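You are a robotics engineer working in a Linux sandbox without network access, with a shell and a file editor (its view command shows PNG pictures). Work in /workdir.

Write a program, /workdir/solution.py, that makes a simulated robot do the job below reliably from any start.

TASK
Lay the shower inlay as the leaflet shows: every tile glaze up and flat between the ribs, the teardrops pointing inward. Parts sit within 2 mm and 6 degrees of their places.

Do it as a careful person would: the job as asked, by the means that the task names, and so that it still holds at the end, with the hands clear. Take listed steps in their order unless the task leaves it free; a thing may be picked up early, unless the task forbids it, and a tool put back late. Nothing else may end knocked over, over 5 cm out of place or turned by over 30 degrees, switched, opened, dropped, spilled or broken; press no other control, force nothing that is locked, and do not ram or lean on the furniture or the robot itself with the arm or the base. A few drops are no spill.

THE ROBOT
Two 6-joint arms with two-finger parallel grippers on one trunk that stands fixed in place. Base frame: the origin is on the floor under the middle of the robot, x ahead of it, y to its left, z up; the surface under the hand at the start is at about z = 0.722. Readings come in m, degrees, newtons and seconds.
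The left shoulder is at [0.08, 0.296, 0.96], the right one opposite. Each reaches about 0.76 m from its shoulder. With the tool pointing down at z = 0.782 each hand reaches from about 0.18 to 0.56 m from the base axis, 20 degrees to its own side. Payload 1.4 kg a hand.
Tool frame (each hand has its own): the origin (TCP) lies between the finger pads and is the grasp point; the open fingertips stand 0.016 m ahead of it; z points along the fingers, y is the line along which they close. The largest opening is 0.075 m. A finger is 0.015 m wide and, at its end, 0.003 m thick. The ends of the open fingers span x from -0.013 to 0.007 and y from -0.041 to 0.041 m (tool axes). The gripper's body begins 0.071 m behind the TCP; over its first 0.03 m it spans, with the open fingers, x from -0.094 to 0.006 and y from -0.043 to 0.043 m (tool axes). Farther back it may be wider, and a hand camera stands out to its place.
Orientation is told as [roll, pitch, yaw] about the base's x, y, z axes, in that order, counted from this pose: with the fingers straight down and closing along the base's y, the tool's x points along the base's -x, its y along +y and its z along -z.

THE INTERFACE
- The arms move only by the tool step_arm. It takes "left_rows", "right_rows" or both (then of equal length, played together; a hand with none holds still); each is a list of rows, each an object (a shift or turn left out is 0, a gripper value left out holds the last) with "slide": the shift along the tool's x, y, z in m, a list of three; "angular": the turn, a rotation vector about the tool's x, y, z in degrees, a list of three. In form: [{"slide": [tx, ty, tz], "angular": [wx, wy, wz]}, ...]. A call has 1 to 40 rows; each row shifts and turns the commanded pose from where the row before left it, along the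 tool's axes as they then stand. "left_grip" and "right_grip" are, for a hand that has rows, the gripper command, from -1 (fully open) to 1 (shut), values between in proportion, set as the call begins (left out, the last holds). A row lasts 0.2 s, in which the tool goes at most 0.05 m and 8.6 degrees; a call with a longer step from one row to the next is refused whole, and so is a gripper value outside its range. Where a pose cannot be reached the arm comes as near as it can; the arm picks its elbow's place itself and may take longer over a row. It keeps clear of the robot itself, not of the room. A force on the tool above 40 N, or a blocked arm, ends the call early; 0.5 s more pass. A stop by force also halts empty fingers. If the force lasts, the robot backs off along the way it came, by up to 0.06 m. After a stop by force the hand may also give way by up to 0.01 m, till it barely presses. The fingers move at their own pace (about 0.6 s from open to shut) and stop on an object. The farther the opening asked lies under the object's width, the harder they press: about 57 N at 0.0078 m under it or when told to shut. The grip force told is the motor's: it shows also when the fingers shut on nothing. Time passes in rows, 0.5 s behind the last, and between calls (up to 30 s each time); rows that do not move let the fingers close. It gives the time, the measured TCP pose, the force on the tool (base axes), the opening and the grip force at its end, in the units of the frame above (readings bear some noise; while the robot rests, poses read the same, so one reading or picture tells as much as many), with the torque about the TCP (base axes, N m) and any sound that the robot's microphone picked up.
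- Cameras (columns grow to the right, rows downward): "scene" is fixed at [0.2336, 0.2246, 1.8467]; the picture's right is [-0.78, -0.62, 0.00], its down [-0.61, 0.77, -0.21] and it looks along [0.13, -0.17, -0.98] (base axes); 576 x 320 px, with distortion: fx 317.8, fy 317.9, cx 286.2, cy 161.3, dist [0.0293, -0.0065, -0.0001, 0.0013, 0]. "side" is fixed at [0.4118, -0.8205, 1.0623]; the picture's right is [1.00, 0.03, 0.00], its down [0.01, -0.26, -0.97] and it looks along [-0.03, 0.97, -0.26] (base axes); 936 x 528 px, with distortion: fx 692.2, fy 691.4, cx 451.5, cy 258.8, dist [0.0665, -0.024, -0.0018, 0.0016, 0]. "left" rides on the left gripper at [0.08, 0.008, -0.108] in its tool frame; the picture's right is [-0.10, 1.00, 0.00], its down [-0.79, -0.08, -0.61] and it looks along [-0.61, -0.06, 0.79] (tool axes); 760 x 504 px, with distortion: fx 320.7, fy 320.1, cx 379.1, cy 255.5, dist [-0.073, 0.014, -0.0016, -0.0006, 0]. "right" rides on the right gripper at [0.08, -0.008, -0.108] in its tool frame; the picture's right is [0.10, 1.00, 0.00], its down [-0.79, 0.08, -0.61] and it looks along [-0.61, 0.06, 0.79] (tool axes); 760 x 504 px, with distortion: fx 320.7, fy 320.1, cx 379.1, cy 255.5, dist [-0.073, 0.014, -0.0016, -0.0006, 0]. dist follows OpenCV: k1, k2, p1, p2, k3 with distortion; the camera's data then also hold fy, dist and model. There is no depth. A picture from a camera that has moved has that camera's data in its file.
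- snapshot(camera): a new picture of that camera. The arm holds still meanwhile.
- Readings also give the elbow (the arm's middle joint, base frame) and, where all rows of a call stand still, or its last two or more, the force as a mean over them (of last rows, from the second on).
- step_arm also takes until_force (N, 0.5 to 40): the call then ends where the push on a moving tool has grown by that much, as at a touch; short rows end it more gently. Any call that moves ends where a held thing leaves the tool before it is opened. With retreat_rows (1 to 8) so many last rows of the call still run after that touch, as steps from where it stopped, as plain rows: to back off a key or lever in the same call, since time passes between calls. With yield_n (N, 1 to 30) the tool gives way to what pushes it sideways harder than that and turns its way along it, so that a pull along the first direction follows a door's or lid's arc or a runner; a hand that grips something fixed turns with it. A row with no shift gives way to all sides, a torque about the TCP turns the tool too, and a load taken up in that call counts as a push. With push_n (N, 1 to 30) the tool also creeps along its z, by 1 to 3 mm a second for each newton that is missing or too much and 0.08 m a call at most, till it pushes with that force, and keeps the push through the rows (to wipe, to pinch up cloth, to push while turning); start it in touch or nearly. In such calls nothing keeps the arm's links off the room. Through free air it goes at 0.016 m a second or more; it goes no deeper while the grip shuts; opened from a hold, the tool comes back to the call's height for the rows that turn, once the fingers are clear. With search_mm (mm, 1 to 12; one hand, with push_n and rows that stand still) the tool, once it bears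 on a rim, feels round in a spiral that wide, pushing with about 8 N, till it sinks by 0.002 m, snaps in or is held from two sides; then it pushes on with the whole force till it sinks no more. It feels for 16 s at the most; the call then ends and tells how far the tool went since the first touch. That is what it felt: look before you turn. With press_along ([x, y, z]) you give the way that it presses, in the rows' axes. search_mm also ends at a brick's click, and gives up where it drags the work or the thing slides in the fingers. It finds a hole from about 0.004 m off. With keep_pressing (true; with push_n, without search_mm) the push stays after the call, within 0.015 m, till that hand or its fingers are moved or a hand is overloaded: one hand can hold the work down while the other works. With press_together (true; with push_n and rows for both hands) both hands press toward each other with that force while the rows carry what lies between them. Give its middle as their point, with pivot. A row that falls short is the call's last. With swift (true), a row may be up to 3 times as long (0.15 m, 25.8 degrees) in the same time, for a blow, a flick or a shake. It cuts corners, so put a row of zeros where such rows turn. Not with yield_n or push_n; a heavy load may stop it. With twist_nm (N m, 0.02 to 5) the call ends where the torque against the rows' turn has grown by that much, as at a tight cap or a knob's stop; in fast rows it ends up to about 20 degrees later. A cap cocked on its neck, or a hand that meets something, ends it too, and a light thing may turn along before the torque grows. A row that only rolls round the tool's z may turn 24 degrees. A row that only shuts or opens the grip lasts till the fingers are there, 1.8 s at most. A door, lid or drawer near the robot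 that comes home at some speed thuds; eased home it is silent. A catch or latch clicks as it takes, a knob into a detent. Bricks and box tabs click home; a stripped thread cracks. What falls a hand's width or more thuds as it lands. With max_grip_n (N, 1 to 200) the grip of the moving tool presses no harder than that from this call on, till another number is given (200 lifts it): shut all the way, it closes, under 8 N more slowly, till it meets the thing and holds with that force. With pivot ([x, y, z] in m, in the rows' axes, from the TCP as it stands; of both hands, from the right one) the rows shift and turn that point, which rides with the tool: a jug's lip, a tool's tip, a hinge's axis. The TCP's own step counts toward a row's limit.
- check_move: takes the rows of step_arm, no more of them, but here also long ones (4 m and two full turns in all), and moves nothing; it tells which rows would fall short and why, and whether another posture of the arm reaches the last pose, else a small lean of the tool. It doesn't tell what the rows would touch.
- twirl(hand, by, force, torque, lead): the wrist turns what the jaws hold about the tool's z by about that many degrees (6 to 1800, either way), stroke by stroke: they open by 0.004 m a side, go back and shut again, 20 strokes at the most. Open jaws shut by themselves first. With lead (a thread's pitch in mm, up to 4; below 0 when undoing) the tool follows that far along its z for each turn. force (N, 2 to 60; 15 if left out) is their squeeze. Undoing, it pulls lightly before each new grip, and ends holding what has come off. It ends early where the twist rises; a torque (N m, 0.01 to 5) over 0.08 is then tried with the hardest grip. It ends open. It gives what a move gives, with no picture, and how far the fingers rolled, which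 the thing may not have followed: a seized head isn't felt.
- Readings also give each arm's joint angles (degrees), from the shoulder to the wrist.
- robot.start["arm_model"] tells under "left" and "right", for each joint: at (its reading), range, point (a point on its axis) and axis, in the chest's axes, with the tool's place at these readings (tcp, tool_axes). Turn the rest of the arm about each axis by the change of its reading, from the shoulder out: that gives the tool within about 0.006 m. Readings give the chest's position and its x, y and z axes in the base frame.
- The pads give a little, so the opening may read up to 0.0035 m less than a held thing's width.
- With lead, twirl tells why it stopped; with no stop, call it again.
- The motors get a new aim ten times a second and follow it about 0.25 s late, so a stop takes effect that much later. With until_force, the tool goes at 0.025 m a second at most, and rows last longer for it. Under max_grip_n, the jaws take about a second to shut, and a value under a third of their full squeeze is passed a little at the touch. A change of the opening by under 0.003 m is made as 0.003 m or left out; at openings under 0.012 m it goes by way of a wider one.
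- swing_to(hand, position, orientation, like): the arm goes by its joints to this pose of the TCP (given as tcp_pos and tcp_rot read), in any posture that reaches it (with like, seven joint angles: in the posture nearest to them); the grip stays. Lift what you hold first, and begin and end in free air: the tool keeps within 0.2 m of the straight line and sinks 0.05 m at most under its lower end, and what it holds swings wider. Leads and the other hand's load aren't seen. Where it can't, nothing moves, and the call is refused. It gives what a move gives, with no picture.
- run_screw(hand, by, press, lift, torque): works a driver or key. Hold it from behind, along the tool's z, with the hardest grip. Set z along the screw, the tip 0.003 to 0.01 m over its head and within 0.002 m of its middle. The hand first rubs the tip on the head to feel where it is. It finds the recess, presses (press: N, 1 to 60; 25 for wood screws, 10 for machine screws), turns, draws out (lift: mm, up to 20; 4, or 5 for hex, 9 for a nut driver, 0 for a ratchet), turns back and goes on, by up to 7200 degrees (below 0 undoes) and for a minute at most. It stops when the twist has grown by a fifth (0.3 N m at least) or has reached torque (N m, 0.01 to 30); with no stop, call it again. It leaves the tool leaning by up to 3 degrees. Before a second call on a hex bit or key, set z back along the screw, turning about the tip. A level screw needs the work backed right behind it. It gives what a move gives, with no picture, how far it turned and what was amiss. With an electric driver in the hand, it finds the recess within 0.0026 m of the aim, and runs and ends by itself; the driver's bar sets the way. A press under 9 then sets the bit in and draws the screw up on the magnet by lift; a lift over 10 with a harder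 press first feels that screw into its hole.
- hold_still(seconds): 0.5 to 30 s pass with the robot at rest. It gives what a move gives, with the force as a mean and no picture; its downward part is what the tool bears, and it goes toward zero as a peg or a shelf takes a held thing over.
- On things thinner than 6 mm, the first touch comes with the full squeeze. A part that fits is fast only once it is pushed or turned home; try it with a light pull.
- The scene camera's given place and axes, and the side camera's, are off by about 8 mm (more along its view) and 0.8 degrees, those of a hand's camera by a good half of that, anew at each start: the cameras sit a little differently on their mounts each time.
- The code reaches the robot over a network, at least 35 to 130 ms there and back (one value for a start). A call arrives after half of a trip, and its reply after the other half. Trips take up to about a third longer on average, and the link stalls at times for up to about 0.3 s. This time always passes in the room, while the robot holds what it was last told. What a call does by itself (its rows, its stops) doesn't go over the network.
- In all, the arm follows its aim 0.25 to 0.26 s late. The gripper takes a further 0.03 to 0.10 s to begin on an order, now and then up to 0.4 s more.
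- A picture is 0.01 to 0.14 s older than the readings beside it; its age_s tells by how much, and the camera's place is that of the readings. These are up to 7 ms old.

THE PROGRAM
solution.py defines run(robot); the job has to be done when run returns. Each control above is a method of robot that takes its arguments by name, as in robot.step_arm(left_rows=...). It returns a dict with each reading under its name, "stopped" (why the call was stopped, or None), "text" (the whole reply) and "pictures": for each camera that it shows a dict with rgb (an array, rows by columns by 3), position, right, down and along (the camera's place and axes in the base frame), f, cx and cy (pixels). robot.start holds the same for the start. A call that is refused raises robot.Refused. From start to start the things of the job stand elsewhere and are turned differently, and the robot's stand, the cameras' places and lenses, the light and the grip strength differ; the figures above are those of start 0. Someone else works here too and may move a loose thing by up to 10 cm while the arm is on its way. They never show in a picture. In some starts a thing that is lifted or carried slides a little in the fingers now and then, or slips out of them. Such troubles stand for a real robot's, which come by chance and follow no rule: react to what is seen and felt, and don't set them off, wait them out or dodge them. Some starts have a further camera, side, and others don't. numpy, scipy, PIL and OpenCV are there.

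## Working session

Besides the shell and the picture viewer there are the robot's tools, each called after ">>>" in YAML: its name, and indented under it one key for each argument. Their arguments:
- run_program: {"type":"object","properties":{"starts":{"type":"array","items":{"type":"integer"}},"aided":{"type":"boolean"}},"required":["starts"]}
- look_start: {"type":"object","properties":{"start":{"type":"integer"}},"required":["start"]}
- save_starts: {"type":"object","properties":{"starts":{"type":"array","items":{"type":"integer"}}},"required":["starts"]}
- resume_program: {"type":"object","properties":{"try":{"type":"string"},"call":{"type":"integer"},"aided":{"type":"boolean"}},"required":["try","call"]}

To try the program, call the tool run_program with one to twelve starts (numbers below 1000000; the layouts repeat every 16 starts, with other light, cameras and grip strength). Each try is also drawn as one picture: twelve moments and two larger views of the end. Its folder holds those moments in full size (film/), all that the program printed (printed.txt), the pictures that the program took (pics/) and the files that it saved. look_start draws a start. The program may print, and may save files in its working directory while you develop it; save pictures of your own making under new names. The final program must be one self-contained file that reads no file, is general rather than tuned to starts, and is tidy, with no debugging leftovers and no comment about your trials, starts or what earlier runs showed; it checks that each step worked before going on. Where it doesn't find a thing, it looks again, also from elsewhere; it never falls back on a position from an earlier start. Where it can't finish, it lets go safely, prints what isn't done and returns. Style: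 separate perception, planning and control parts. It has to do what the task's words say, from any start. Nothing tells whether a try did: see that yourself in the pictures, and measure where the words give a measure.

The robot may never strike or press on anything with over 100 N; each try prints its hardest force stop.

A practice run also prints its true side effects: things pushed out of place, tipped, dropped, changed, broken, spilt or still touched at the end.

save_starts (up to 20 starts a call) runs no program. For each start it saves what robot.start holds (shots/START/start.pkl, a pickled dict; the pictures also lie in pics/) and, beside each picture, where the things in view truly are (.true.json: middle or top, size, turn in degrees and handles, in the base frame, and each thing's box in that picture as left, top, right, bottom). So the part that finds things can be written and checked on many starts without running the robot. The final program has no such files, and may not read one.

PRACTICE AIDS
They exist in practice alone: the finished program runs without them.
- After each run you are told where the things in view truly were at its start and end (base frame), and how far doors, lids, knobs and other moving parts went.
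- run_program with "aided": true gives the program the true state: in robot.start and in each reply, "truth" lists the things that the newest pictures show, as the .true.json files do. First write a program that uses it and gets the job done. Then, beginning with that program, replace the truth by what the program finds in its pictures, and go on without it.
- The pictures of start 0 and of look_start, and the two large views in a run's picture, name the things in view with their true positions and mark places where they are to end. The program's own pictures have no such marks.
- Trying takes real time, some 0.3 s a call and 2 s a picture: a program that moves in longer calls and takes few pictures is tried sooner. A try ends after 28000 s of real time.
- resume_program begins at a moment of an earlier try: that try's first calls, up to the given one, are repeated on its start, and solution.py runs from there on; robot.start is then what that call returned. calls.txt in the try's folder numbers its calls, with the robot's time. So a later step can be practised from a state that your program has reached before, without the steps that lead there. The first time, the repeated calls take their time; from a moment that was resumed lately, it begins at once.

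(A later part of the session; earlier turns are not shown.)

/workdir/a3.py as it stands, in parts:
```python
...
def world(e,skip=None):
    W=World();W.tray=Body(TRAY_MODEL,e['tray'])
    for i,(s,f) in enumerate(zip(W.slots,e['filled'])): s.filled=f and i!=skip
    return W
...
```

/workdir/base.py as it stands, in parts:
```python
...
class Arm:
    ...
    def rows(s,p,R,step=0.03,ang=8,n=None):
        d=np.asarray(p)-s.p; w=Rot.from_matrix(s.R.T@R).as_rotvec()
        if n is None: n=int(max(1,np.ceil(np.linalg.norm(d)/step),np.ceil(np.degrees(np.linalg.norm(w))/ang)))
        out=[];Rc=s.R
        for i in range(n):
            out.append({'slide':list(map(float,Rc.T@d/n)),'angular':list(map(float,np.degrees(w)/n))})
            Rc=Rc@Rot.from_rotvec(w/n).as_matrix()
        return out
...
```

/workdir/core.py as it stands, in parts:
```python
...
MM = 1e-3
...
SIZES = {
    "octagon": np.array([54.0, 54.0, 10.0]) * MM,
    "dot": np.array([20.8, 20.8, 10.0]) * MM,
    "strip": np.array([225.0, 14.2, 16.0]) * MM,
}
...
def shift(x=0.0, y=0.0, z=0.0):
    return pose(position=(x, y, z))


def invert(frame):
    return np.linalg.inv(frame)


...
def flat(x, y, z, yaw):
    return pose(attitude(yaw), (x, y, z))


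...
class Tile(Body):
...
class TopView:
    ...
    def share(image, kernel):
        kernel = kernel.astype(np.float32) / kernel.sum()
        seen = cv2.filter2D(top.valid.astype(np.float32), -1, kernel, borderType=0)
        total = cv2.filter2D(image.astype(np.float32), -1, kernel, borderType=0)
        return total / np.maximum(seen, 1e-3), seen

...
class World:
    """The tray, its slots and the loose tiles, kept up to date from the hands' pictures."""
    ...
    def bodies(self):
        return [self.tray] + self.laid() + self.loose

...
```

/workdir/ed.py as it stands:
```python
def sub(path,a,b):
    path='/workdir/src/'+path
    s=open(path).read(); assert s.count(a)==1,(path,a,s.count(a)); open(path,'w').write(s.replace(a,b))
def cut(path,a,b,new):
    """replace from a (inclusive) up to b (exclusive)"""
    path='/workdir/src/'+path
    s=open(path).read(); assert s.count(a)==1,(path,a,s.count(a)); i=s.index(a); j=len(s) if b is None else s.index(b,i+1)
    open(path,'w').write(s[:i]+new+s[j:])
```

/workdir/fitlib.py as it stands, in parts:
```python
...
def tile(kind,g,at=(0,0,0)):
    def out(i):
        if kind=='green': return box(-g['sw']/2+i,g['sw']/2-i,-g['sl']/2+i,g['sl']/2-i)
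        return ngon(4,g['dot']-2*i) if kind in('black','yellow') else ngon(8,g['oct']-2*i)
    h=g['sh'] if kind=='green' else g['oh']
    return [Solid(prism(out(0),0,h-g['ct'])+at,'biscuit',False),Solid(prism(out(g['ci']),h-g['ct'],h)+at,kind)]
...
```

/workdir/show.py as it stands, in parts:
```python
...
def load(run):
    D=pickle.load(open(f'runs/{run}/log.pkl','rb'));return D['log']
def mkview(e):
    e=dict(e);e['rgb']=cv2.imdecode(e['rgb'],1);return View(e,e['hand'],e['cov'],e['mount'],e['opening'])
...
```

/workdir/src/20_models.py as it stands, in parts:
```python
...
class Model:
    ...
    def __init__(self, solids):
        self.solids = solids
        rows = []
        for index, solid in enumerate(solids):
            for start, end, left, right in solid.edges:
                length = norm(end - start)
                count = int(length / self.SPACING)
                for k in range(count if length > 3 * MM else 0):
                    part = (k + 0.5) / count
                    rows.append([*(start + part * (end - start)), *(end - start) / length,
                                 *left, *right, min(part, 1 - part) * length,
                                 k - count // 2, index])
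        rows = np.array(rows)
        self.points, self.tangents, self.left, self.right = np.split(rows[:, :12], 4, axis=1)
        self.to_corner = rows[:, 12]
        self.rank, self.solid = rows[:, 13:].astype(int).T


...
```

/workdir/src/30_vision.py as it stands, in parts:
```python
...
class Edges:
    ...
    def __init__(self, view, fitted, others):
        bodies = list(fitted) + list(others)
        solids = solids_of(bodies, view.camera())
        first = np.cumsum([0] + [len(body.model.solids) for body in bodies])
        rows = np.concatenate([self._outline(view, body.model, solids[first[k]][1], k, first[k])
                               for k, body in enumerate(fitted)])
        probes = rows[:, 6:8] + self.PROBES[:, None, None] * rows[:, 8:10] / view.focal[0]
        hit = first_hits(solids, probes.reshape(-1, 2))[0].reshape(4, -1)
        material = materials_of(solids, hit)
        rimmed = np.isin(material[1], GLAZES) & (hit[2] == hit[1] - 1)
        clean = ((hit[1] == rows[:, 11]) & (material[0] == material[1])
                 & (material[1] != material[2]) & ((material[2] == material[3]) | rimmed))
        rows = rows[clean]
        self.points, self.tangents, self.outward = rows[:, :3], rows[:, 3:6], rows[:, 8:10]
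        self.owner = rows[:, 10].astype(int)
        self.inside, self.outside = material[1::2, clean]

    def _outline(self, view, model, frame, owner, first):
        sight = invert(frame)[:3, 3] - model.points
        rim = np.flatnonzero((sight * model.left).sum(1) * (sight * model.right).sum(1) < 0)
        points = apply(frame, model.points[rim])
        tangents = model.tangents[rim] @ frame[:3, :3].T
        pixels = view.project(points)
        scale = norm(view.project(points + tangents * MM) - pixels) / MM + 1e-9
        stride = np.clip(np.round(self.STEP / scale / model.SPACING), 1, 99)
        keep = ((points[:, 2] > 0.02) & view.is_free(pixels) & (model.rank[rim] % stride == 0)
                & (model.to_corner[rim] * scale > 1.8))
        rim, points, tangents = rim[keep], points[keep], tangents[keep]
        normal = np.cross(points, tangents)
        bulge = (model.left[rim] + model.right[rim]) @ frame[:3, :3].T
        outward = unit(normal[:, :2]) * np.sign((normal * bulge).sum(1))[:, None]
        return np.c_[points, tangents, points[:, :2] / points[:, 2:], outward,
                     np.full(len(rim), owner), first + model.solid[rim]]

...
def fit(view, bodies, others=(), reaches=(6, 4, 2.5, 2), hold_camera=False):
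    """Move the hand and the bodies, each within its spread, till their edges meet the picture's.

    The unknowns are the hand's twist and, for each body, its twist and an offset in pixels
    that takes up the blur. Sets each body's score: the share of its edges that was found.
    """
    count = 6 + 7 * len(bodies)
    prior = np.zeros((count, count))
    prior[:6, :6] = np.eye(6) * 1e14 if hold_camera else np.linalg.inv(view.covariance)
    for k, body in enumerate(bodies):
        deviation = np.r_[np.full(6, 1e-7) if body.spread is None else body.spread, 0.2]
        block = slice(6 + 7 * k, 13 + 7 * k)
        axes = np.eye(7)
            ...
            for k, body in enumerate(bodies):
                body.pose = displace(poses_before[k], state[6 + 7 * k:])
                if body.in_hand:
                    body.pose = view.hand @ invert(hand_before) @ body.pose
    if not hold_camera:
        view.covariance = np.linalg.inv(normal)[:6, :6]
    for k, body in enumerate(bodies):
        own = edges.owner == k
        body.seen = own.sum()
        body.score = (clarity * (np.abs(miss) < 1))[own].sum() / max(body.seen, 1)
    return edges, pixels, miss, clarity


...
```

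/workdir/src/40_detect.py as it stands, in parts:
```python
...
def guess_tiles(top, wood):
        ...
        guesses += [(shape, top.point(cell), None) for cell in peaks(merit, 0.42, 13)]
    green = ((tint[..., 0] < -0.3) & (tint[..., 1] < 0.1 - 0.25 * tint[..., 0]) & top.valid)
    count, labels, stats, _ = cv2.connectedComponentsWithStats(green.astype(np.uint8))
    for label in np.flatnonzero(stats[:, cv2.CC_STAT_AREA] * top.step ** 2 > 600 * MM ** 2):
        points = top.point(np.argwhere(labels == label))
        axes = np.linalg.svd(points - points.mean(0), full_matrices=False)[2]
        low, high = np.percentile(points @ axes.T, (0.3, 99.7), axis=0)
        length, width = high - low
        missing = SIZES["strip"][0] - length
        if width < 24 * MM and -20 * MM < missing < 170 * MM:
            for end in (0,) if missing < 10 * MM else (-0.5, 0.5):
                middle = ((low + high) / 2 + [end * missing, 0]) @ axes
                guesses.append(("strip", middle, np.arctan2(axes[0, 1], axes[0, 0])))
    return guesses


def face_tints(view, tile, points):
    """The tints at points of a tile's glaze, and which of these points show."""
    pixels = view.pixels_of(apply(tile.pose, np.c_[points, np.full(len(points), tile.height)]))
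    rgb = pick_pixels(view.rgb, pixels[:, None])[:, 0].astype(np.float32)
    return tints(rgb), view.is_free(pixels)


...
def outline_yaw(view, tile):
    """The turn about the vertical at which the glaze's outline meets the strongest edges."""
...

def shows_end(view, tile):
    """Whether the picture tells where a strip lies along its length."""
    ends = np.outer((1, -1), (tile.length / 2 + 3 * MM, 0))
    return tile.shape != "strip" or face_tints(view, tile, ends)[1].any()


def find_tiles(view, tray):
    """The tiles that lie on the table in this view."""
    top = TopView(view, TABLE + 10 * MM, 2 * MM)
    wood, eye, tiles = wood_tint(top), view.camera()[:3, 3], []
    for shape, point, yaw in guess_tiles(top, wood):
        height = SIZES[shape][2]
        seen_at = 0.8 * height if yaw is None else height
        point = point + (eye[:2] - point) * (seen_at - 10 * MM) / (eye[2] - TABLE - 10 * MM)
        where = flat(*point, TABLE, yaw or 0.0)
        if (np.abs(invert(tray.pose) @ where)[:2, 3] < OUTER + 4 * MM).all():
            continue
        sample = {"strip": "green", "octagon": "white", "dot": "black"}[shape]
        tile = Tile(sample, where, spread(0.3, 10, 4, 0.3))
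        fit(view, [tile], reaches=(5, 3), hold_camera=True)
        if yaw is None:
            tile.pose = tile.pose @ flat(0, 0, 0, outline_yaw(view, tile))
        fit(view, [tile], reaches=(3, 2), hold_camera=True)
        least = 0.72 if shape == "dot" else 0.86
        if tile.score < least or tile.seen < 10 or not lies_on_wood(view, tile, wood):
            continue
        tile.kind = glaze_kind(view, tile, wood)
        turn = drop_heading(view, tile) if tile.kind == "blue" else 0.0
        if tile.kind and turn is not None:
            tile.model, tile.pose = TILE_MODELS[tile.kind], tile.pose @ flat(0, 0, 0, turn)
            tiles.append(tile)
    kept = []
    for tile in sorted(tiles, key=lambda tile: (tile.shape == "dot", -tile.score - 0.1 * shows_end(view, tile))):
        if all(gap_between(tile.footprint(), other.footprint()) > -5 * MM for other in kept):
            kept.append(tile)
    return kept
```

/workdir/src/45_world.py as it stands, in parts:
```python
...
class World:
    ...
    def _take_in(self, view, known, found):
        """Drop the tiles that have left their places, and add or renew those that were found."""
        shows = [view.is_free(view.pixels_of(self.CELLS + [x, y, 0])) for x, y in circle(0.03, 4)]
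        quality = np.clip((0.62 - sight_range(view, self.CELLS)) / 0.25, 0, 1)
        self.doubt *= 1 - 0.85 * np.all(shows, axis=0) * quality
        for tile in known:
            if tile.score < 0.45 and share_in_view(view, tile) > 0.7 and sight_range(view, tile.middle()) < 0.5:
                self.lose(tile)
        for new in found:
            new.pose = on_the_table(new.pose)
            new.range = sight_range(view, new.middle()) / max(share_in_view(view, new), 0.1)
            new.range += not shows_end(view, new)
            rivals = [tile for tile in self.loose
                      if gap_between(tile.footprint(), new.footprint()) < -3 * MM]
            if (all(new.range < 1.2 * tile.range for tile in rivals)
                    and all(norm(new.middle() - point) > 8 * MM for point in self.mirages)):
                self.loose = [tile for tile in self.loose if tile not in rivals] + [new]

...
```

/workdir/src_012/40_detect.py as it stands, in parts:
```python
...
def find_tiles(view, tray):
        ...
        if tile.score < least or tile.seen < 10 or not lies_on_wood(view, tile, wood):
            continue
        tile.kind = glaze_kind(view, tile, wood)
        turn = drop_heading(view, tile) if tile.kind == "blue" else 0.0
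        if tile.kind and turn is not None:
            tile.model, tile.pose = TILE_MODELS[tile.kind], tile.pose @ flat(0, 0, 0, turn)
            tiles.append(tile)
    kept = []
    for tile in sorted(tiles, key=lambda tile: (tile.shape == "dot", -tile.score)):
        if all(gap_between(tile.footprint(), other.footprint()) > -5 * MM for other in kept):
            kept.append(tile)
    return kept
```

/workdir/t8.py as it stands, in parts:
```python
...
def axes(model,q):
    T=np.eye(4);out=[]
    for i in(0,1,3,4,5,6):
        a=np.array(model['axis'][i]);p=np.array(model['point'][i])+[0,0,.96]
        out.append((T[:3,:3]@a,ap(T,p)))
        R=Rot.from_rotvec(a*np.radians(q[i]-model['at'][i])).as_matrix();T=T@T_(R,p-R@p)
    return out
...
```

View /workdir/tmp/v.png

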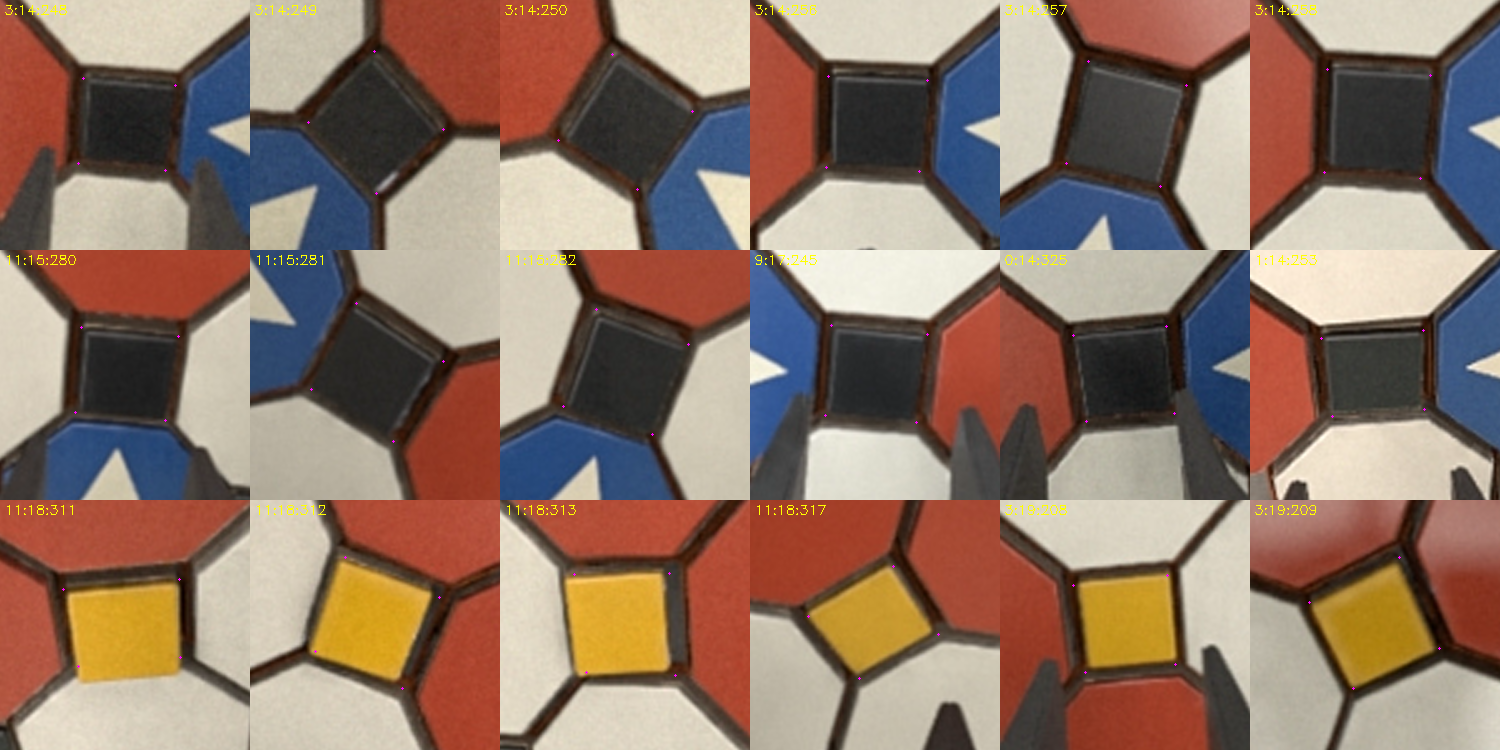

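```bash
cd /workdir && cat z2.py z3.py | cut -c1-220; sed -n 40,100p runs/017_start11/log.txt | cut -c1-200
```

```text
from show import *
for run in sys.argv[1:]:
    L=load(run)
    for n,e in enumerate(L[:40]):
        if e['load']: continue
        v=mkview(e);F=find_tiles(v,Body(TRAY_MODEL,e['tray']))
        s=[f'({t.pose[0,3]/MM:.0f},{t.pose[1,3]/MM:.0f},{wrap(angles_of(t.pose)[0],np.pi)/DEG:.0f}) sc{t.score:.2f} sh{share_in_view(v,t):.2f} end{int(shows_end(v,t))}' for t in F if t.kind=='green']
        if s: print(run,n,*s)
from show import *
ims=[]
for a in sys.argv[1:]:
    run,ns=a.split(':');L=load(run)
    for n in map(int,ns.split(',')):
        e=L[n];v=mkview(e);k,T=e['load'][:2];t=Tile(k,T)
        g=invert(e['hand'])@T;end=np.sign(invert(g)[0,3])
        col=[]
        for s in (end,-end):
            c=v.pixels_of(apply(T,(s*.1125,0,.012)));x0,y0=int(c[0])-40,int(c[1])-30;K=5
            x0=np.clip(x0,0,680);y0=np.clip(y0,0,444)
            im=cv2.resize(v.rgb[y0:y0+60,x0:x0+80],None,fx=K,fy=K,interpolation=cv2.INTER_CUBIC)
            im=np.clip(im*1.3,0,255).astype(np.uint8)
            outline(im,v,k,T,(255,0,0),K,(x0,y0))
            o=rectangle(-1,1,-1,1)*INNER;o=np.concatenate([np.linspace(a,b,60) for a,b in zip(o,np.roll(o,-1,0))])
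            p=v.pixels_of(apply(e['tray'],np.c_[o,np.full(len(o),RIM)]));cv2.polylines(im,[np.round(((p-(x0,y0)+.5)*K-.5)*16).astype(np.int32)],True,(0,255,255),1,cv2.LINE_AA,4)
            cv2.putText(im,f'{run[4:]} {n}',(4,18),0,.6,(255,255,0),2);col.append(im)
            print(run,n,'near' if s==end else 'far',apply(invert(e['tray'])@T,(s*.1125,0,0))/MM)
        ims.append(np.vstack(col))
cv2.imwrite('tmp/v.png',np.hstack(ims)[...,::-1])
TRAY 0.4923 -0.067 -1.32 missing set() looks 19
PLAN take green right 5.65 [ 681.82 -259.24  722.  ] [72.02 -0.    0.  ] grasp [ -0.  20. -15.] [-76.7  -0.5   7.5] 27.2 green tile at (94, 0) mm in the tray 6.8s t 194.5
  #19 r sure11 s10 d[-0.18 -0.3   0.03 -0.94  0.61  1.04] z55.3 e21 loose 20 missing 
TROUBLE the tile is not where it was
PLAN take green left 4.86 [715.73 281.05 722.  ] [47.85 -0.    0.  ] grasp [-0. 35. -8.] [-89.9  -0.1   8.5] 27.2 [562.26 383.02] 7.1s t 211.0
  #20 l sure10 s1 d[-0.18 -0.01  0.04 -0.6   0.12  0.7 ] z55.9 e32 loose 20 missing 
  #21 l sure10 s1 d[-0.14  0.    0.05 -0.96  0.03  0.51] z23.5 e34
    adjust [  0.35  -0.29   0.37   0.66  -0.56 -15.08] lag [0.84 1.03 1.09] F [-3.   0.4 -0.1]
  #22 l sure10 s1 d[-0.14  0.07 -0.02 -1.03 -0.24  0.36] z8.7 e35
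  took 13.2 38.8 grip [ 66.48   0.   -58.79] [  0.01 -35.31  -0.01]
  #23 l sure10 s1 d[-0.17 -0.07 -0.04 -0.98 -1.08  0.13] z20.6 e35 load 0.87/41 g[ 68.67  -0.08 -58.72][  0.01 -35.43  -0.01] w13.2
    adjust [ 0.   -0.    0.04  0.21  1.27 -9.22] lag [ 0.62 -1.76 -0.38] F [ 0.5  0.6 -1.7]
  #24 l sure10 s0 d[-0.06 -0.09  0.03 -1.21 -0.73 -0.37] z10.9 e36 load 0.92/38 g[ 68.67  -0.08 -58.72][  0.01 -35.43  -0.01] w13.2
  steer True z -10.9 err [-0.31  0.27 -0.1 ] [ 0.08 -0.93 -0.31]
  #25 l sure10 s0 d[-0.12 -0.11  0.08 -0.83 -0.67  0.15] z47.2 e33 loose 19 missing {'green'}
  #26 r sure11 s4 d[-0.   -0.36 -0.19  0.77 -2.45  0.59] z140.5 e30 loose 19 missing {'green'}
  #27 r sure10 s1 d[ 0.1  -0.04  0.02  0.99  1.    0.05] z144.4 e35 loose 19 missing {'green'}
  #28 l sure11 s1 d[ 0.03  0.11  0.   -0.35 -0.85  0.06] z156.2 e37 loose 20 missing 
PLAN take green left 0.77 [562.38 377.79 722.  ] [89.87 -0.    0.  ] grasp [180.  -5.   0.] [51.3 -0.   9.5] 27.2 green tile at (-94, 0) mm in the tray 0.1s t 290.8
  #29 l sure10 s1 d[ 0.2  -0.1   0.12  0.34 -0.64 -0.48] z55.3 e38 loose 20 missing 
  #30 l sure10 s0 d[ 0.06 -0.09  0.   -0.31 -1.31 -0.39] z24.3 e41
    adjust [ -0.33   0.45  -0.2   -0.57   0.03 -14.82] lag [0.99 0.65 0.87] F [-2.8 -0.1  0.1]
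  #31 l sure10 s1 d[-0.04  0.01  0.01 -0.49 -1.6  -0.74] z7.2 e39
    adjust [ 0.27 -0.34  0.12  0.16  0.89  1.6 ] lag [-0.22 -0.41 -1.92] F [ 1.6  0.7 -0.5]
  #32 l sure10 s1 d[ 0.02 -0.04  0.05 -0.21 -1.33 -0.53] z5.8 e41
    adjust [ 0.32 -0.28  0.18  1.14  1.53  3.7 ] lag [ 0.46  0.58 -0.8 ] F [ 1.5 -0.6 -0.2]
  #33 l sure10 s0 d[ 0.07 -0.01  0.02 -0.34 -1.38 -0.43] z10.3 e40
  took 13.4 37.5 grip [54.24  0.   -8.28] [-180.     -4.86    0.  ]
  #34 l sure11 s0 d[ 0.21  0.01  0.02 -0.   -0.62  0.16] z52.1 e38 load 0.86/116 g[53.97 -0.01 -8.15][179.86  -4.69  -0.  ] w13.4
    adjust [ -0.     0.     0.18  -0.62  -1.19 -10.79] lag [1.11 2.05 0.57] F [ 0.3 -0.1 -0.8]
  #35 l sure11 s0 d[ 0.1   0.    0.05 -0.32 -1.15 -0.44] z41.2 e38 load 0.91/118 g[53.97 -0.01 -8.15][179.86  -4.69  -0.  ] w13.4
  steer True z 13.0 err [ 0.29 -0.33  0.62] [ 0.04  0.43 -0.11]
    adjust [-0.   -0.   -0.04 -0.41 -0.21 -7.22] lag [1.02 2.26 1.39] F [ 1.  -0.6  0.8]
  #36 l sure11 s0 d[ 0.16 -0.09  0.02 -0.13 -1.36 -0.24] z34.9 e39 load 0.88/118 g[53.97 -0.01 -8.15][179.86  -4.69  -0.  ] w13.4
  steer True z 6.0 err [ 0.06 -0.11  1.42] [-0.02  0.48 -0.2 ]
    adjust [ 0.    0.    0.   -0.37  3.12  0.  ] lag [ 1.28  1.37 -0.7 ] F [ 2.4 -2.5 -1.5]
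  #37 l sure11 s6 d[ 0.12  0.   -0.15 -1.27 -2.13 -0.74] z32.4 e40 load 0.89/118 g[53.97 -0.01 -8.15][179.86  -4.69  -0.  ] w13.4
    adjust [ 0.    0.    0.06  0.49  1.26 -0.  ] lag [ 0.88  1.59 -0.71] F [ 0.9 -1.8 -1.4]
  #38 l sure11 s2 d[ 0.17 -0.05 -0.08 -0.47 -1.54 -0.81] z32.1 e41 load 0.91/118 g[53.97 -0.01 -8.15][179.86  -4.69  -0.  ] w13.4
  steer True z 5.5 err [-0.56  0.57 -0.89] [-0.06  0.21 -0.16]
    adjust [ 2.37  0.08  0.04  0.46 -0.3  -5.42] lag [0.11 1.31 2.7 ] F [-1.2  3.1  1.4]
  #39 l sure11 s5 d[ 0.04  0.01  0.26  1.03 -0.34  0.25] z31.2 e36 load 0.87/118 g[53.43 -0.09 -7.85][179.93  -4.16  -0.01] w13.4
    adjust [-0.   -0.   -0.04 -0.34 -0.82 -5.09] lag [0.41 2.14 6.53] F [ 1.6 -1.6  7.3]
  #40 l sure11 s9 d[ 0.07 -0.11  0.04  0.24 -1.19  0.93] z31.1 e36 load 0.88/117 g[53.43 -0.09 -7.85][179.93  -4.16  -0.01] w13.4
  steer False z 1.5 err [ 1.26 -0.54  5.71] [ 0.01  0.17 -0.29]
TROUBLE the tile did not come to its place
  #41 l sure11 s2 d[ 0.16 -0.07 -0.13 -0.57 -1.89 -0.76] z50.0 e38 load 0.89/117 g[53.43 -0.09 -7.85][179.93  -4.16  -0.01] w13.4
    adjust [ 0.    0.   -0.14  0.21  0.04 -9.57] lag [0.56 0.92 0.33] F [ 0.7 -1.4 -0.7]
  #42 l sure11 s1 d[ 0.14 -0.01  0.04 -0.02 -0.67 -0.46] z40.1 e39 load 0.89/117 g[53.43 -0.09 -7.85][179.93  -4.16  -0.01] w13.4
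  steer True z 13.0 err [-0.28 -0.13  0.17] [-0.04  0.32 -0.08]
    adjust [-0.    0.    0.02 -0.2   0.2  -6.82] lag [0.59 1.4  1.24] F [ 1.1 -2.1  0.5]
  #43 l sure11 s1 d[ 0.15 -0.01 -0.01 -0.35 -1.36 -0.35] z34.0 e40 load 0.89/117 g[53.43 -0.09 -7.85][179.93  -4.16  -0.01] w13.4
  steer True z 6.0 err [ 0.03 -0.01  1.05] [-0.05  0.22 -0.19]
    adjust [ 0.    0.    0.03 -0.27  3.16  0.  ] lag [ 0.94  1.37 -0.15] F [ 0.2 -1.6 -0.7]
  #44 l sure11 s4 d[ 0.09 -0.07 -0.15 -0.65 -2.02 -0.77] z32.4 e41 load 0.87/117 g[53.43 -0.09 -7.85][179.93  -4.16  -0.01] w13.4
    adjust [-0.    0.    0.14 -0.1   0.77  0.  ] lag [ 1.04  0.6  -0.15] F [ 0.8 -1.5 -1.1]
  #45 l sure11 s1 d[ 0.1  -0.08 -0.02  0.1  -1.24 -0.53] z32.4 e41 load 0.84/117 g[53.43 -0.09 -7.85][179.93  -4.16  -0.01] w13.4
    adjust [-0.    0.    0.13 -0.11  0.74  0.  ] lag [ 1.04  0.87 -0.35] F [ 3.1 -2.1 -1.3]
  #46 l sure11 s1 d[ 0.11 -0.1  -0.   -0.06 -1.05 -0.76] z32.0 e42 load 0.85/117 g[53.43 -0.09 -7.85][179.93  -4.16  -0.01] w13.4
  steer True z 5.5 err [ 0.29 -0.18 -0.42] [-0.16 -0.   -0.18]
    adjust [ 2.57  0.08  0.11 -0.   -0.92 -6.05] lag [0.11 1.47 3.09] F [-2.5  2.8  4.2]
```

```bash
cd /workdir && python - <<'E'
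from ed import *
sub('20_models.py','''                                 k - count // 2, index])''','''                                 k - count // 2, index, len(rows) - k])''')
sub('20_models.py','self.rank, self.solid = rows','self.rank, self.solid, self.edge = rows')
sub('30_vision.py','''        self.owner = rows[:, 10].astype(int)
''','''        self.owner, _, self.edge = rows[:, 10:].astype(int).T
''')
sub('30_vision.py','''np.full(len(rim), owner), first + model.solid[rim]]''','''np.full(len(rim), owner), first + model.solid[rim], model.edge[rim]]''')
sub('30_vision.py','''        body.seen = own.sum()
        body.score = (clarity * (np.abs(miss) < 1))[own].sum() / max(body.seen, 1)
''','''        share = np.minimum(6 / np.bincount(edges.edge[own])[edges.edge[own]], 1)
        body.seen = own.sum()
        body.score = (clarity * (np.abs(miss) < 1))[own] @ share / max(share.sum(), 1)
''')
sub('30_vision.py','''Sets each body's score: the share of its edges that was found.''','''Sets each body's score: the share of its edges that was found, in
    which a short edge counts as much as a long one.''')
E
python build.py; sed -n 65,103p runs/017_start6/log.txt | cut -c1-150 | grep -E "#|PLAN" | cut -c1-14,70-150 | head -40; sed -i 's/L\[:40\]/L[:56]/' z2.py; python z2.py 017_start6 017_start11
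```

```text
PLAN drag gree 0.  ] spot [-0.73 12.03 17.74] att [102.67   0.   -40.  ] way [-77.94 -45.  ] No
  #27 r sure10 missing 
  #28 r sure10
  #29 r sure10
  #30 r sure10
  #31 r sure10
  #32 r sure10ose 19 missing 
PLAN take gree  ] grasp [ -0.   5. -15.] [-64.3  -0.5   7.5] 27.2 green tile at (-94, 0) mm in 
  #33 r sure11ose 18 missing {'green'}
  #34 r sure10oose 18 missing {'green'}
  #35 l sure11oose 18 missing {'green'}
  #36 r sure10oose 18 missing {'green'}
  #37 r sure005 e34 loose 18 missing {'green'}
  #38 l sure11oose 18 missing {'green'}
  #39 l sure10oose 18 missing {'green'}
NO PLAN ['gree
  #40 r sure10oose 18 missing {'green'}
  #41 r sure11oose 18 missing {'green'}
  #42 r sure11loose 18 missing {'green'}
  #43 l sure11oose 18 missing {'green'}
  #44 l sure11oose 18 missing {'green'}
  #45 r sure10oose 18 missing {'green'}
NO PLAN ['gree
  #46 l sure11oose 18 missing {'green'}
  #47 r sure11oose 18 missing {'green'}
  #48 l sure11oose 18 missing {'green'}
  #49 r sure10oose 18 missing {'green'}
  #50 r sure10oose 19 missing 
PLAN take gree 0.  ] grasp [180.  10. -15.] [48.2  0.5  7.5] 27.2 green tile at (-94, 0) mm in 
  #51 r sure11ose 19 missing 
017_start6 0 (720,-149,82) sc1.00 sh1.00 end1
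017_start6 1 (720,-149,82) sc1.00 sh1.00 end1 (700,294,-1) sc1.00 sh0.94 end1
017_start6 2 (700,294,-1) sc1.00 sh0.72 end1
017_start6 3 (700,293,-1) sc1.00 sh1.00 end1 (720,-149,82) sc1.00 sh0.81 end1
017_start6 4 (700,293,-1) sc1.00 sh0.75 end1
017_start6 5 (700,293,-1) sc1.00 sh1.00 end1
017_start6 7 (700,293,-1) sc1.00 sh0.53 end1
017_start6 8 (720,-149,82) sc1.00 sh1.00 end1
017_start6 9 (700,293,-1) sc1.00 sh0.62 end1
017_start6 11 (721,-148,82) sc1.00 sh1.00 end1
017_start6 15 (700,293,-1) sc1.00 sh1.00 end1
017_start6 27 (723,-144,82) sc1.00 sh0.88 end0
017_start6 28 (723,-142,82) sc1.00 sh0.53 end0
017_start6 29 (723,-142,82) sc1.00 sh0.50 end0
017_start6 30 (708,-246,82) sc0.99 sh0.50 end0
017_start6 31 (723,-143,81) sc0.99 sh0.50 end0
017_start6 32 (638,-256,85) sc0.97 sh0.72 end0
017_start6 33 (644,-177,85) sc1.00 sh0.44 end1
017_start6 34 (644,-173,86) sc1.00 sh0.62 end1
017_start6 36 (643,-172,86) sc1.00 sh1.00 end1
017_start6 40 (644,-173,86) sc1.00 sh0.97 end1
017_start6 41 (643,-173,86) sc0.99 sh0.41 end1
017_start6 47 (645,-174,86) sc1.00 sh0.12 end1
017_start6 50 (645,-172,86) sc1.00 sh1.00 end1
017_start6 51 (645,-176,86) sc0.90 sh1.00 end1
017_start6 52 (641,-221,86) sc0.86 sh0.94 end0
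017_start11 0 (684,-260,72) sc1.00 sh1.00 end1
017_start11 1 (695,-223,72) sc0.92 sh0.88 end1
017_start11 2 (716,281,48) sc1.00 sh1.00 end1
017_start11 3 (683,-260,72) sc1.00 sh0.97 end1
017_start11 5 (716,280,48) sc1.00 sh0.38 end1
017_start11 6 (682,-259,72) sc1.00 sh1.00 end1
017_start11 9 (716,281,48) sc1.00 sh1.00 end1
017_start11 15 (682,-259,72) sc1.00 sh0.94 end1
017_start11 19 (753,-200,73) sc1.00 sh0.16 end1
017_start11 20 (716,280,48) sc0.96 sh1.00 end1
017_start11 25 (562,382,90) sc1.00 sh1.00 end1
017_start11 26 (752,-202,73) sc1.00 sh1.00 end1
017_start11 27 (751,-203,73) sc1.00 sh0.31 end1
017_start11 28 (562,434,90) sc1.00 sh0.88 end0
017_start11 29 (563,385,-90) sc1.00 sh0.91 end1
017_start11 30 (562,455,-90) sc0.93 sh0.81 end0
017_start11 31 (562,469,-90) sc0.87 sh0.69 end0
017_start11 33 (562,469,-90) sc0.86 sh0.69 end0
```

```bash
cd /workdir && python - <<'E'
from ed import *
cut('40_detect.py','''        missing = SIZES["strip"][0] - length''','''    return guesses''','''        if width < 24 * MM and 55 * MM < length < 250 * MM:
            guesses.append(("strip", (low + high) / 2 @ axes, np.arctan2(axes[0, 1], axes[0, 0])))
''')
cut('40_detect.py','def shows_end(','def find_tiles','''def slide_to_end(view, tile, wood):
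    """How far along its length a strip has to slide to meet its ends, or None if neither shows."""
    half, beyond = round(tile.length / 2 / MM), 7
    line = np.arange(-3 * half, 3 * half + 1) * MM
    tint, shows = face_tints(view, tile, np.c_[line, 0 * line])
    glazed = np.clip((wood[0] - tint[:, 0] - 0.16) / 0.08, -1, 1) * shows
    window = np.pad(np.ones(2 * half + 1), beyond, constant_values=-1)
    best = np.argmax(np.correlate(glazed, window, "valid"))
    covered = glazed[best:best + len(window)] * window
    ends = covered[:2 * beyond].mean(), covered[-2 * beyond:].mean()
    return line[best + beyond + half] if max(ends) > 0.55 and min(ends) > -0.1 else None


''')
sub('40_detect.py','''        if yaw is None:
            tile.pose = tile.pose @ flat(0, 0, 0, outline_yaw(view, tile))
''','''        slide, turn = (0, outline_yaw(view, tile)) if yaw is None else (slide_to_end(view, tile, wood), 0.0)
        if slide is None:
            continue
        tile.pose = tile.pose @ flat(slide, 0, 0, turn)
''')
sub('40_detect.py','''-tile.score - 0.1 * shows_end(view, tile)))''','''-tile.score))''')
sub('45_world.py','''            new.range += not shows_end(view, new)
''','')
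E
python build.py; sed -i 's/ end{int(shows_end(v,t))}//' z2.py; python z2.py 017_start6 017_start11 017_start1 017_start0 017_start9 017_start3 | cut -c5-
```

```text
start6 0 (720,-149,82) sc1.00 sh1.00
start6 1 (700,294,-1) sc1.00 sh0.94 (720,-149,82) sc1.00 sh1.00
start6 2 (700,294,-1) sc1.00 sh0.72
start6 3 (700,293,-1) sc1.00 sh1.00 (720,-149,82) sc1.00 sh0.81
start6 4 (700,293,-1) sc1.00 sh0.75
start6 5 (700,293,-1) sc1.00 sh1.00
start6 7 (700,293,-1) sc1.00 sh0.53
start6 8 (720,-149,82) sc1.00 sh1.00
start6 9 (700,293,-1) sc1.00 sh0.62
start6 11 (721,-148,82) sc1.00 sh1.00
start6 13 (719,-148,82) sc1.00 sh0.41
start6 15 (700,293,-1) sc1.00 sh1.00
start6 16 (700,293,-1) sc1.00 sh1.00
start6 18 (700,293,-1) sc1.00 sh0.88
start6 19 (700,293,-1) sc1.00 sh0.88
start6 32 (644,-175,85) sc1.00 sh0.69
start6 33 (644,-177,85) sc1.00 sh0.44
start6 34 (644,-173,86) sc1.00 sh0.62
start6 36 (643,-172,86) sc1.00 sh1.00
start6 40 (644,-173,86) sc1.00 sh0.97
start6 41 (643,-173,86) sc0.99 sh0.41
start6 47 (645,-174,86) sc1.00 sh0.12
start6 50 (645,-172,86) sc1.00 sh1.00
start6 51 (645,-176,86) sc0.90 sh1.00
start6 52 (645,-176,85) sc1.00 sh0.88
start6 53 (645,-176,86) sc0.97 sh0.72
start11 0 (684,-260,72) sc1.00 sh1.00
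start11 1 (683,-261,72) sc0.99 sh1.00
start11 2 (716,281,48) sc1.00 sh1.00
start11 3 (683,-260,72) sc1.00 sh0.97
start11 5 (716,280,48) sc1.00 sh0.38
start11 6 (682,-259,72) sc1.00 sh1.00
start11 9 (716,281,48) sc1.00 sh1.00
start11 15 (682,-259,72) sc1.00 sh0.94
start11 19 (753,-200,73) sc1.00 sh0.16
start11 20 (716,280,48) sc0.93 sh1.00
start11 21 (716,280,48) sc1.00 sh1.00
start11 25 (562,382,90) sc1.00 sh1.00
start11 26 (752,-202,73) sc1.00 sh1.00
start11 27 (751,-203,73) sc1.00 sh0.31
start11 29 (563,385,-90) sc1.00 sh0.91
start11 30 (563,384,-90) sc1.00 sh0.75
start11 31 (562,384,-90) sc0.95 sh0.66
start11 32 (563,383,-90) sc0.94 sh0.62
start11 33 (562,384,-90) sc0.94 sh0.69
start1 0 (732,-29,64) sc1.00 sh0.78
start1 1 (683,247,-89) sc1.00 sh0.75 (732,-29,64) sc1.00 sh0.38
start1 2 (683,247,-89) sc1.00 sh1.00
start1 3 (684,247,-89) sc1.00 sh1.00
start1 6 (731,-29,64) sc1.00 sh1.00 (683,246,-89) sc1.00 sh0.12
start1 7 (683,246,-89) sc1.00 sh1.00
start1 8 (684,246,-89) sc1.00 sh0.75
start1 9 (684,245,-89) sc1.00 sh0.69
start1 10 (684,245,-89) sc1.00 sh0.62
start1 54 (509,473,0) sc1.00 sh0.88
start1 55 (509,472,0) sc1.00 sh0.88
start0 0 (579,19,-70) sc1.00 sh1.00
start0 1 (593,403,78) sc1.00 sh0.81
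start0 2 (593,404,78) sc1.00 sh0.41
start0 3 (594,404,78) sc1.00 sh1.00
start0 4 (593,404,78) sc1.00 sh0.12
start0 5 (594,405,78) sc1.00 sh0.91
start0 6 (578,20,-70) sc1.00 sh1.00
start0 7 (579,19,-70) sc1.00 sh0.31
start0 8 (593,405,77) sc1.00 sh0.94
start0 10 (594,403,78) sc1.00 sh0.97
start0 11 (593,403,78) sc1.00 sh0.81
start0 12 (594,403,77) sc1.00 sh0.75
start0 13 (594,403,77) sc0.99 sh0.62
start0 14 (594,403,77) sc1.00 sh0.62
start9 0 (517,-232,89) sc1.00 sh1.00
start9 1 (540,306,72) sc1.00 sh0.97 (517,-233,89) sc1.00 sh1.00
start9 2 (540,306,72) sc1.00 sh1.00
start9 3 (517,-233,89) sc1.00 sh0.72 (541,307,72) sc1.00 sh1.00
start9 4 (538,302,72) sc1.00 sh0.97
start9 6 (540,306,72) sc1.00 sh1.00
start9 7 (517,-231,89) sc1.00 sh0.88
start9 8 (540,304,72) sc1.00 sh0.97
start9 10 (516,-232,89) sc0.99 sh0.97
start9 11 (517,-231,89) sc1.00 sh0.94
start9 12 (541,306,72) sc1.00 sh0.81
start9 13 (540,306,72) sc1.00 sh0.78
start9 17 (517,-231,89) sc1.00 sh0.94
start9 18 (518,-233,89) sc1.00 sh0.94
start9 19 (518,-233,89) sc0.99 sh0.75
start9 20 (518,-233,89) sc0.95 sh0.69
start9 21 (516,-235,89) sc1.00 sh0.94
start9 22 (517,-235,89) sc1.00 sh0.88
start9 23 (517,-235,89) sc0.99 sh0.69
start9 24 (517,-235,89) sc0.87 sh0.56
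start9 43 (541,305,72) sc1.00 sh0.97
start9 45 (541,307,72) sc0.98 sh0.94
start9 46 (541,307,72) sc0.88 sh0.81
start9 47 (541,307,72) sc0.94 sh0.69
start3 0 (610,-180,84) sc1.00 sh0.19
start3 1 (527,310,-72) sc1.00 sh0.56
start3 2 (527,310,-72) sc1.00 sh1.00
start3 3 (611,-181,84) sc1.00 sh0.50 (528,310,-72) sc1.00 sh1.00
start3 4 (527,309,-72) sc1.00 sh0.16
start3 6 (611,-180,84) sc1.00 sh0.97
start3 7 (527,309,-72) sc1.00 sh0.88
start3 10 (527,309,-72) sc1.00 sh1.00
start3 11 (526,310,-72) sc1.00 sh0.16 (611,-179,84) sc1.00 sh0.12
start3 12 (528,310,-72) sc1.00 sh0.84
start3 13 (527,310,-72) sc1.00 sh0.88
start3 14 (527,310,-72) sc0.99 sh0.69
start3 15 (527,310,-72) sc0.98 sh0.56
start3 23 (612,-179,84) sc1.00 sh0.94
start3 24 (613,-179,84) sc1.00 sh0.75
start3 25 (613,-179,84) sc0.99 sh0.62
```

```bash
cd /workdir && cat > a4.py <<'E'
from a3 import *
for run in sys.argv[1].split(','):
    run='017_start'+run;L=load(run);k=0
    for n,e in enumerate(L):
        if not e['load'] or e['load'][0]!='green': continue
        k+=1
        if k%int(sys.argv[2]): continue
        v=mkview(e);W=world(e);W.loose=[Tile(k,T) for k,T,*_ in e['loose']]
        r=[]
        for s in (-12,-8,-4,0,4,8,12):
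            t=Tile('green',e['load'][1]@shift(s*MM),World.SLID);t.in_hand=True
            fit(v,[t],W.bodies(),reaches=(4,3,2,2),hold_camera=True)
            r.append(f'{t.score:.2f}@{(invert(e["load"][1])@t.pose)[0,3]/MM:+5.1f}')
        print(run[4:],n,*r,t.seen)
E
python a4.py 11,0,9 4 | head -70
```

```text
start11 35 0.66@-11.9 0.67@ -7.9 0.66@ -3.9 0.66@ +0.1 0.66@ +4.1 1.00@ +6.6 0.63@+12.3 133
start11 39 0.64@-11.9 0.65@ -7.9 0.65@ -3.9 0.65@ +0.1 0.66@ +4.1 0.65@ +8.7 0.61@+12.4 135
start11 43 0.65@-11.9 0.65@ -7.9 0.65@ -3.9 0.65@ +0.1 0.65@ +4.1 0.99@ +7.0 0.62@+12.0 132
start11 47 0.67@-12.0 0.66@ -8.0 0.66@ -4.0 0.65@ +0.0 0.65@ +4.1 0.64@ +8.5 0.60@+12.1 134
start11 51 0.65@-12.0 0.65@ -8.0 0.66@ -4.0 0.65@ +0.0 0.66@ +4.1 0.67@ +8.6 0.61@+13.1 136
start11 55 0.66@-11.9 0.66@ -7.9 0.67@ -3.9 0.67@ +0.1 0.66@ +4.1 0.66@ +8.0 0.62@+11.2 119
start11 64 0.65@-11.9 0.65@ -7.8 0.64@ -3.8 0.98@ +0.3 0.62@ +4.2 0.61@ +8.4 0.57@+11.4 131
start11 68 0.67@-11.9 0.67@ -7.9 0.67@ -3.9 1.00@ +0.4 0.96@ +5.1 0.63@ +7.9 0.57@+11.8 131
start11 72 0.65@-11.8 0.65@ -7.8 0.65@ -3.8 0.99@ +0.5 0.97@ +4.5 0.61@ +7.9 0.70@+12.3 123
start11 90 0.49@-13.6 0.68@-10.0 0.66@ -3.7 0.79@ -1.1 0.66@ +3.2 1.00@ +6.7 0.77@+10.5 27
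start11 94 0.55@-11.9 0.59@ -9.4 0.98@ -3.8 0.99@ -1.1 0.75@ +1.8 0.67@ +8.1 0.60@+12.1 19
start0 18 0.66@-12.0 0.66@ -8.0 0.66@ -4.0 0.86@ +0.1 0.94@ +3.2 0.97@ +6.8 0.61@+11.4 125
start0 22 0.66@-11.9 0.66@ -7.9 0.66@ -3.9 0.91@ +0.5 0.65@ +4.1 0.95@ +7.9 0.61@+11.7 135
start0 26 0.66@-11.9 0.66@ -7.9 0.66@ -3.9 0.89@ +0.8 0.63@ +4.1 0.93@ +8.1 0.59@+12.0 133
start0 30 0.67@-11.9 0.67@ -7.9 0.67@ -3.9 0.97@ +1.0 0.98@ +4.5 0.95@ +8.4 0.64@+11.9 134
start0 34 0.66@-11.9 0.67@ -7.9 0.67@ -3.9 1.00@ +1.1 0.67@ +3.7 0.91@ +8.1 0.60@+12.0 135
start0 38 0.64@-11.9 0.64@ -7.9 0.64@ -3.9 0.98@ +1.4 0.62@ +4.8 0.92@ +8.4 0.59@+11.7 132
start0 42 0.66@-12.0 0.66@ -8.0 0.66@ -4.0 0.85@ +0.1 0.95@ +4.2 0.96@ +7.9 0.62@+12.0 118
start0 46 0.66@-11.9 0.66@ -7.9 0.66@ -3.9 0.86@ +0.4 0.65@ +4.5 0.91@ +8.0 0.61@+11.8 134
start0 50 0.65@-11.9 0.65@ -7.9 0.65@ -3.9 0.98@ +1.4 0.89@ +3.1 0.92@ +8.3 0.59@+12.3 134
start0 54 0.66@-11.9 0.66@ -7.9 0.66@ -4.0 0.86@ +0.9 0.63@ +4.0 0.91@ +8.3 0.60@+12.1 134
start0 63 0.57@-11.0 0.84@ -5.6 0.73@ -3.4 0.93@ +0.2 0.66@ +3.8 0.67@ +7.8 0.67@+11.9 89
start0 67 0.58@-12.4 0.94@ -8.0 0.97@ -4.3 0.95@ -0.4 0.66@ +4.3 0.64@ +8.5 0.65@+12.0 88
start0 71 0.56@-12.0 0.62@ -7.1 0.95@ -4.1 0.96@ +0.0 0.61@ +3.7 0.64@ +8.0 0.65@+11.9 90
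start0 80 0.83@-11.2 0.72@ -8.6 0.92@ -5.1 0.97@ +0.2 0.69@ +3.0 0.65@ +8.4 0.63@+12.4 45
start0 84 0.81@-11.1 0.80@ -7.1 0.84@ -5.0 0.98@ +0.4 0.67@ +3.3 0.64@ +8.4 0.65@+12.5 44
start0 88 0.83@-11.1 0.68@ -8.3 0.84@ -4.9 0.99@ +0.3 0.68@ +3.0 0.65@ +8.4 0.67@+12.4 42
start0 92 0.91@-12.5 0.91@ -7.8 0.64@ -4.4 0.99@ +0.1 0.67@ +3.1 0.64@ +8.6 0.65@+12.6 42
start0 96 0.81@-13.1 0.87@ -7.6 0.69@ -3.2 0.99@ +0.6 0.69@ +2.9 0.66@ +8.5 0.66@+12.5 43
start0 100 0.83@-10.6 0.61@ -8.0 0.81@ -4.3 0.99@ +0.4 0.68@ +3.1 0.65@ +8.5 0.64@+12.5 44
start0 104 0.88@-10.4 0.88@ -9.5 0.83@ -3.7 0.97@ +0.0 0.68@ +3.0 0.65@ +8.4 0.64@+12.4 45
start0 108 0.82@-11.8 0.85@ -8.2 0.63@ -3.4 0.97@ -0.5 0.66@ +4.6 0.65@ +8.6 0.65@+12.6 42
start0 112 0.81@-11.5 0.72@ -8.4 0.91@ -5.4 0.99@ -0.1 0.67@ +2.8 0.66@ +8.5 0.65@+12.5 45
start0 116 0.76@-11.6 0.64@ -9.1 0.86@ -5.3 1.00@ -0.4 0.68@ +3.3 0.66@ +8.4 0.67@+12.5 42
start0 120 0.82@-10.5 0.59@ -8.1 0.88@ -4.3 0.99@ -0.1 0.66@ +3.8 0.65@ +8.5 0.67@+12.5 41
start0 132 0.65@-12.0 0.66@ -8.0 0.66@ -4.0 0.94@ +0.3 0.94@ +4.0 0.93@ +7.4 0.55@+12.2 129
start0 136 0.67@-11.9 0.66@ -7.9 0.65@ -3.9 0.96@ +0.1 0.98@ +4.1 0.95@ +7.8 0.60@+11.2 109
start0 140 0.52@-11.9 0.53@ -7.9 0.55@ -3.9 0.88@ -0.4 0.85@ +4.0 0.51@ +7.3 0.46@+12.0 121
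start9 28 0.50@-12.0 0.56@ -7.4 0.88@ -4.9 0.88@ -0.3 0.58@ +4.0 0.58@ +8.1 0.57@+12.1 96
start9 32 0.43@-12.2 0.47@ -8.1 0.80@ -4.6 0.82@ -0.6 0.49@ +3.8 0.67@ +7.6 0.67@+11.7 93
start9 36 0.44@-12.3 0.46@ -8.3 0.50@ -4.2 0.85@ -0.1 0.51@ +3.7 0.61@ +7.3 0.67@+11.4 93
start9 40 0.45@-12.2 0.49@ -7.2 0.83@ -4.2 0.86@ -0.4 0.51@ +3.8 0.50@ +7.8 0.49@+11.8 96
start9 49 0.66@-11.8 0.65@ -7.8 0.67@ -3.8 0.66@ +0.3 0.65@ +4.2 0.99@ +8.0 0.65@+11.2 124
start9 53 0.67@-11.9 0.67@ -7.9 0.67@ -3.9 0.67@ +0.1 1.00@ +4.3 0.86@ +7.3 0.62@+11.8 120
start9 57 0.62@-11.4 0.62@ -7.4 0.62@ -3.4 0.96@ +0.4 0.89@ +4.4 0.91@ +7.3 0.88@+12.2 128
start9 61 0.66@-11.6 0.66@ -7.6 0.66@ -3.6 0.96@ +0.6 0.71@ +4.1 0.97@ +7.7 0.94@+11.5 124
start9 65 0.67@-11.9 0.67@ -7.8 0.67@ -3.8 0.96@ -0.2 0.97@ +3.6 0.94@ +7.4 0.75@+11.3 108
start9 69 0.65@-11.9 0.65@ -7.9 0.65@ -3.9 0.94@ -0.9 0.95@ +2.9 0.97@ +6.5 0.94@+11.1 125
start9 73 0.66@-11.9 0.66@ -7.9 0.67@ -3.9 0.96@ -0.1 0.94@ +3.6 0.95@ +7.3 0.92@+12.4 131
start9 77 0.66@-12.0 0.66@ -8.0 0.66@ -4.0 0.95@ -0.4 0.79@ +3.2 0.93@ +9.2 0.90@+11.0 104
start9 81 0.66@-12.0 0.65@ -8.0 0.65@ -4.0 0.98@ -0.7 0.95@ +4.0 0.91@ +7.8 0.71@+11.6 115
start9 85 0.67@-11.9 0.67@ -7.9 0.67@ -3.8 0.96@ -0.4 0.69@ +3.2 0.60@ +8.2 0.57@+12.2 135
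start9 89 0.67@-11.9 0.67@ -7.9 0.67@ -3.9 0.99@ -0.4 0.77@ +3.0 0.59@ +8.2 0.57@+12.2 137
start9 97 0.66@-11.9 0.67@ -7.9 0.67@ -3.8 0.96@ +0.8 0.97@ +4.3 0.94@ +8.1 0.61@+11.4 121
start9 101 0.66@-11.9 0.66@ -7.9 0.66@ -3.9 0.95@ +0.6 0.90@ +4.9 0.57@ +8.2 0.49@+11.9 85
```

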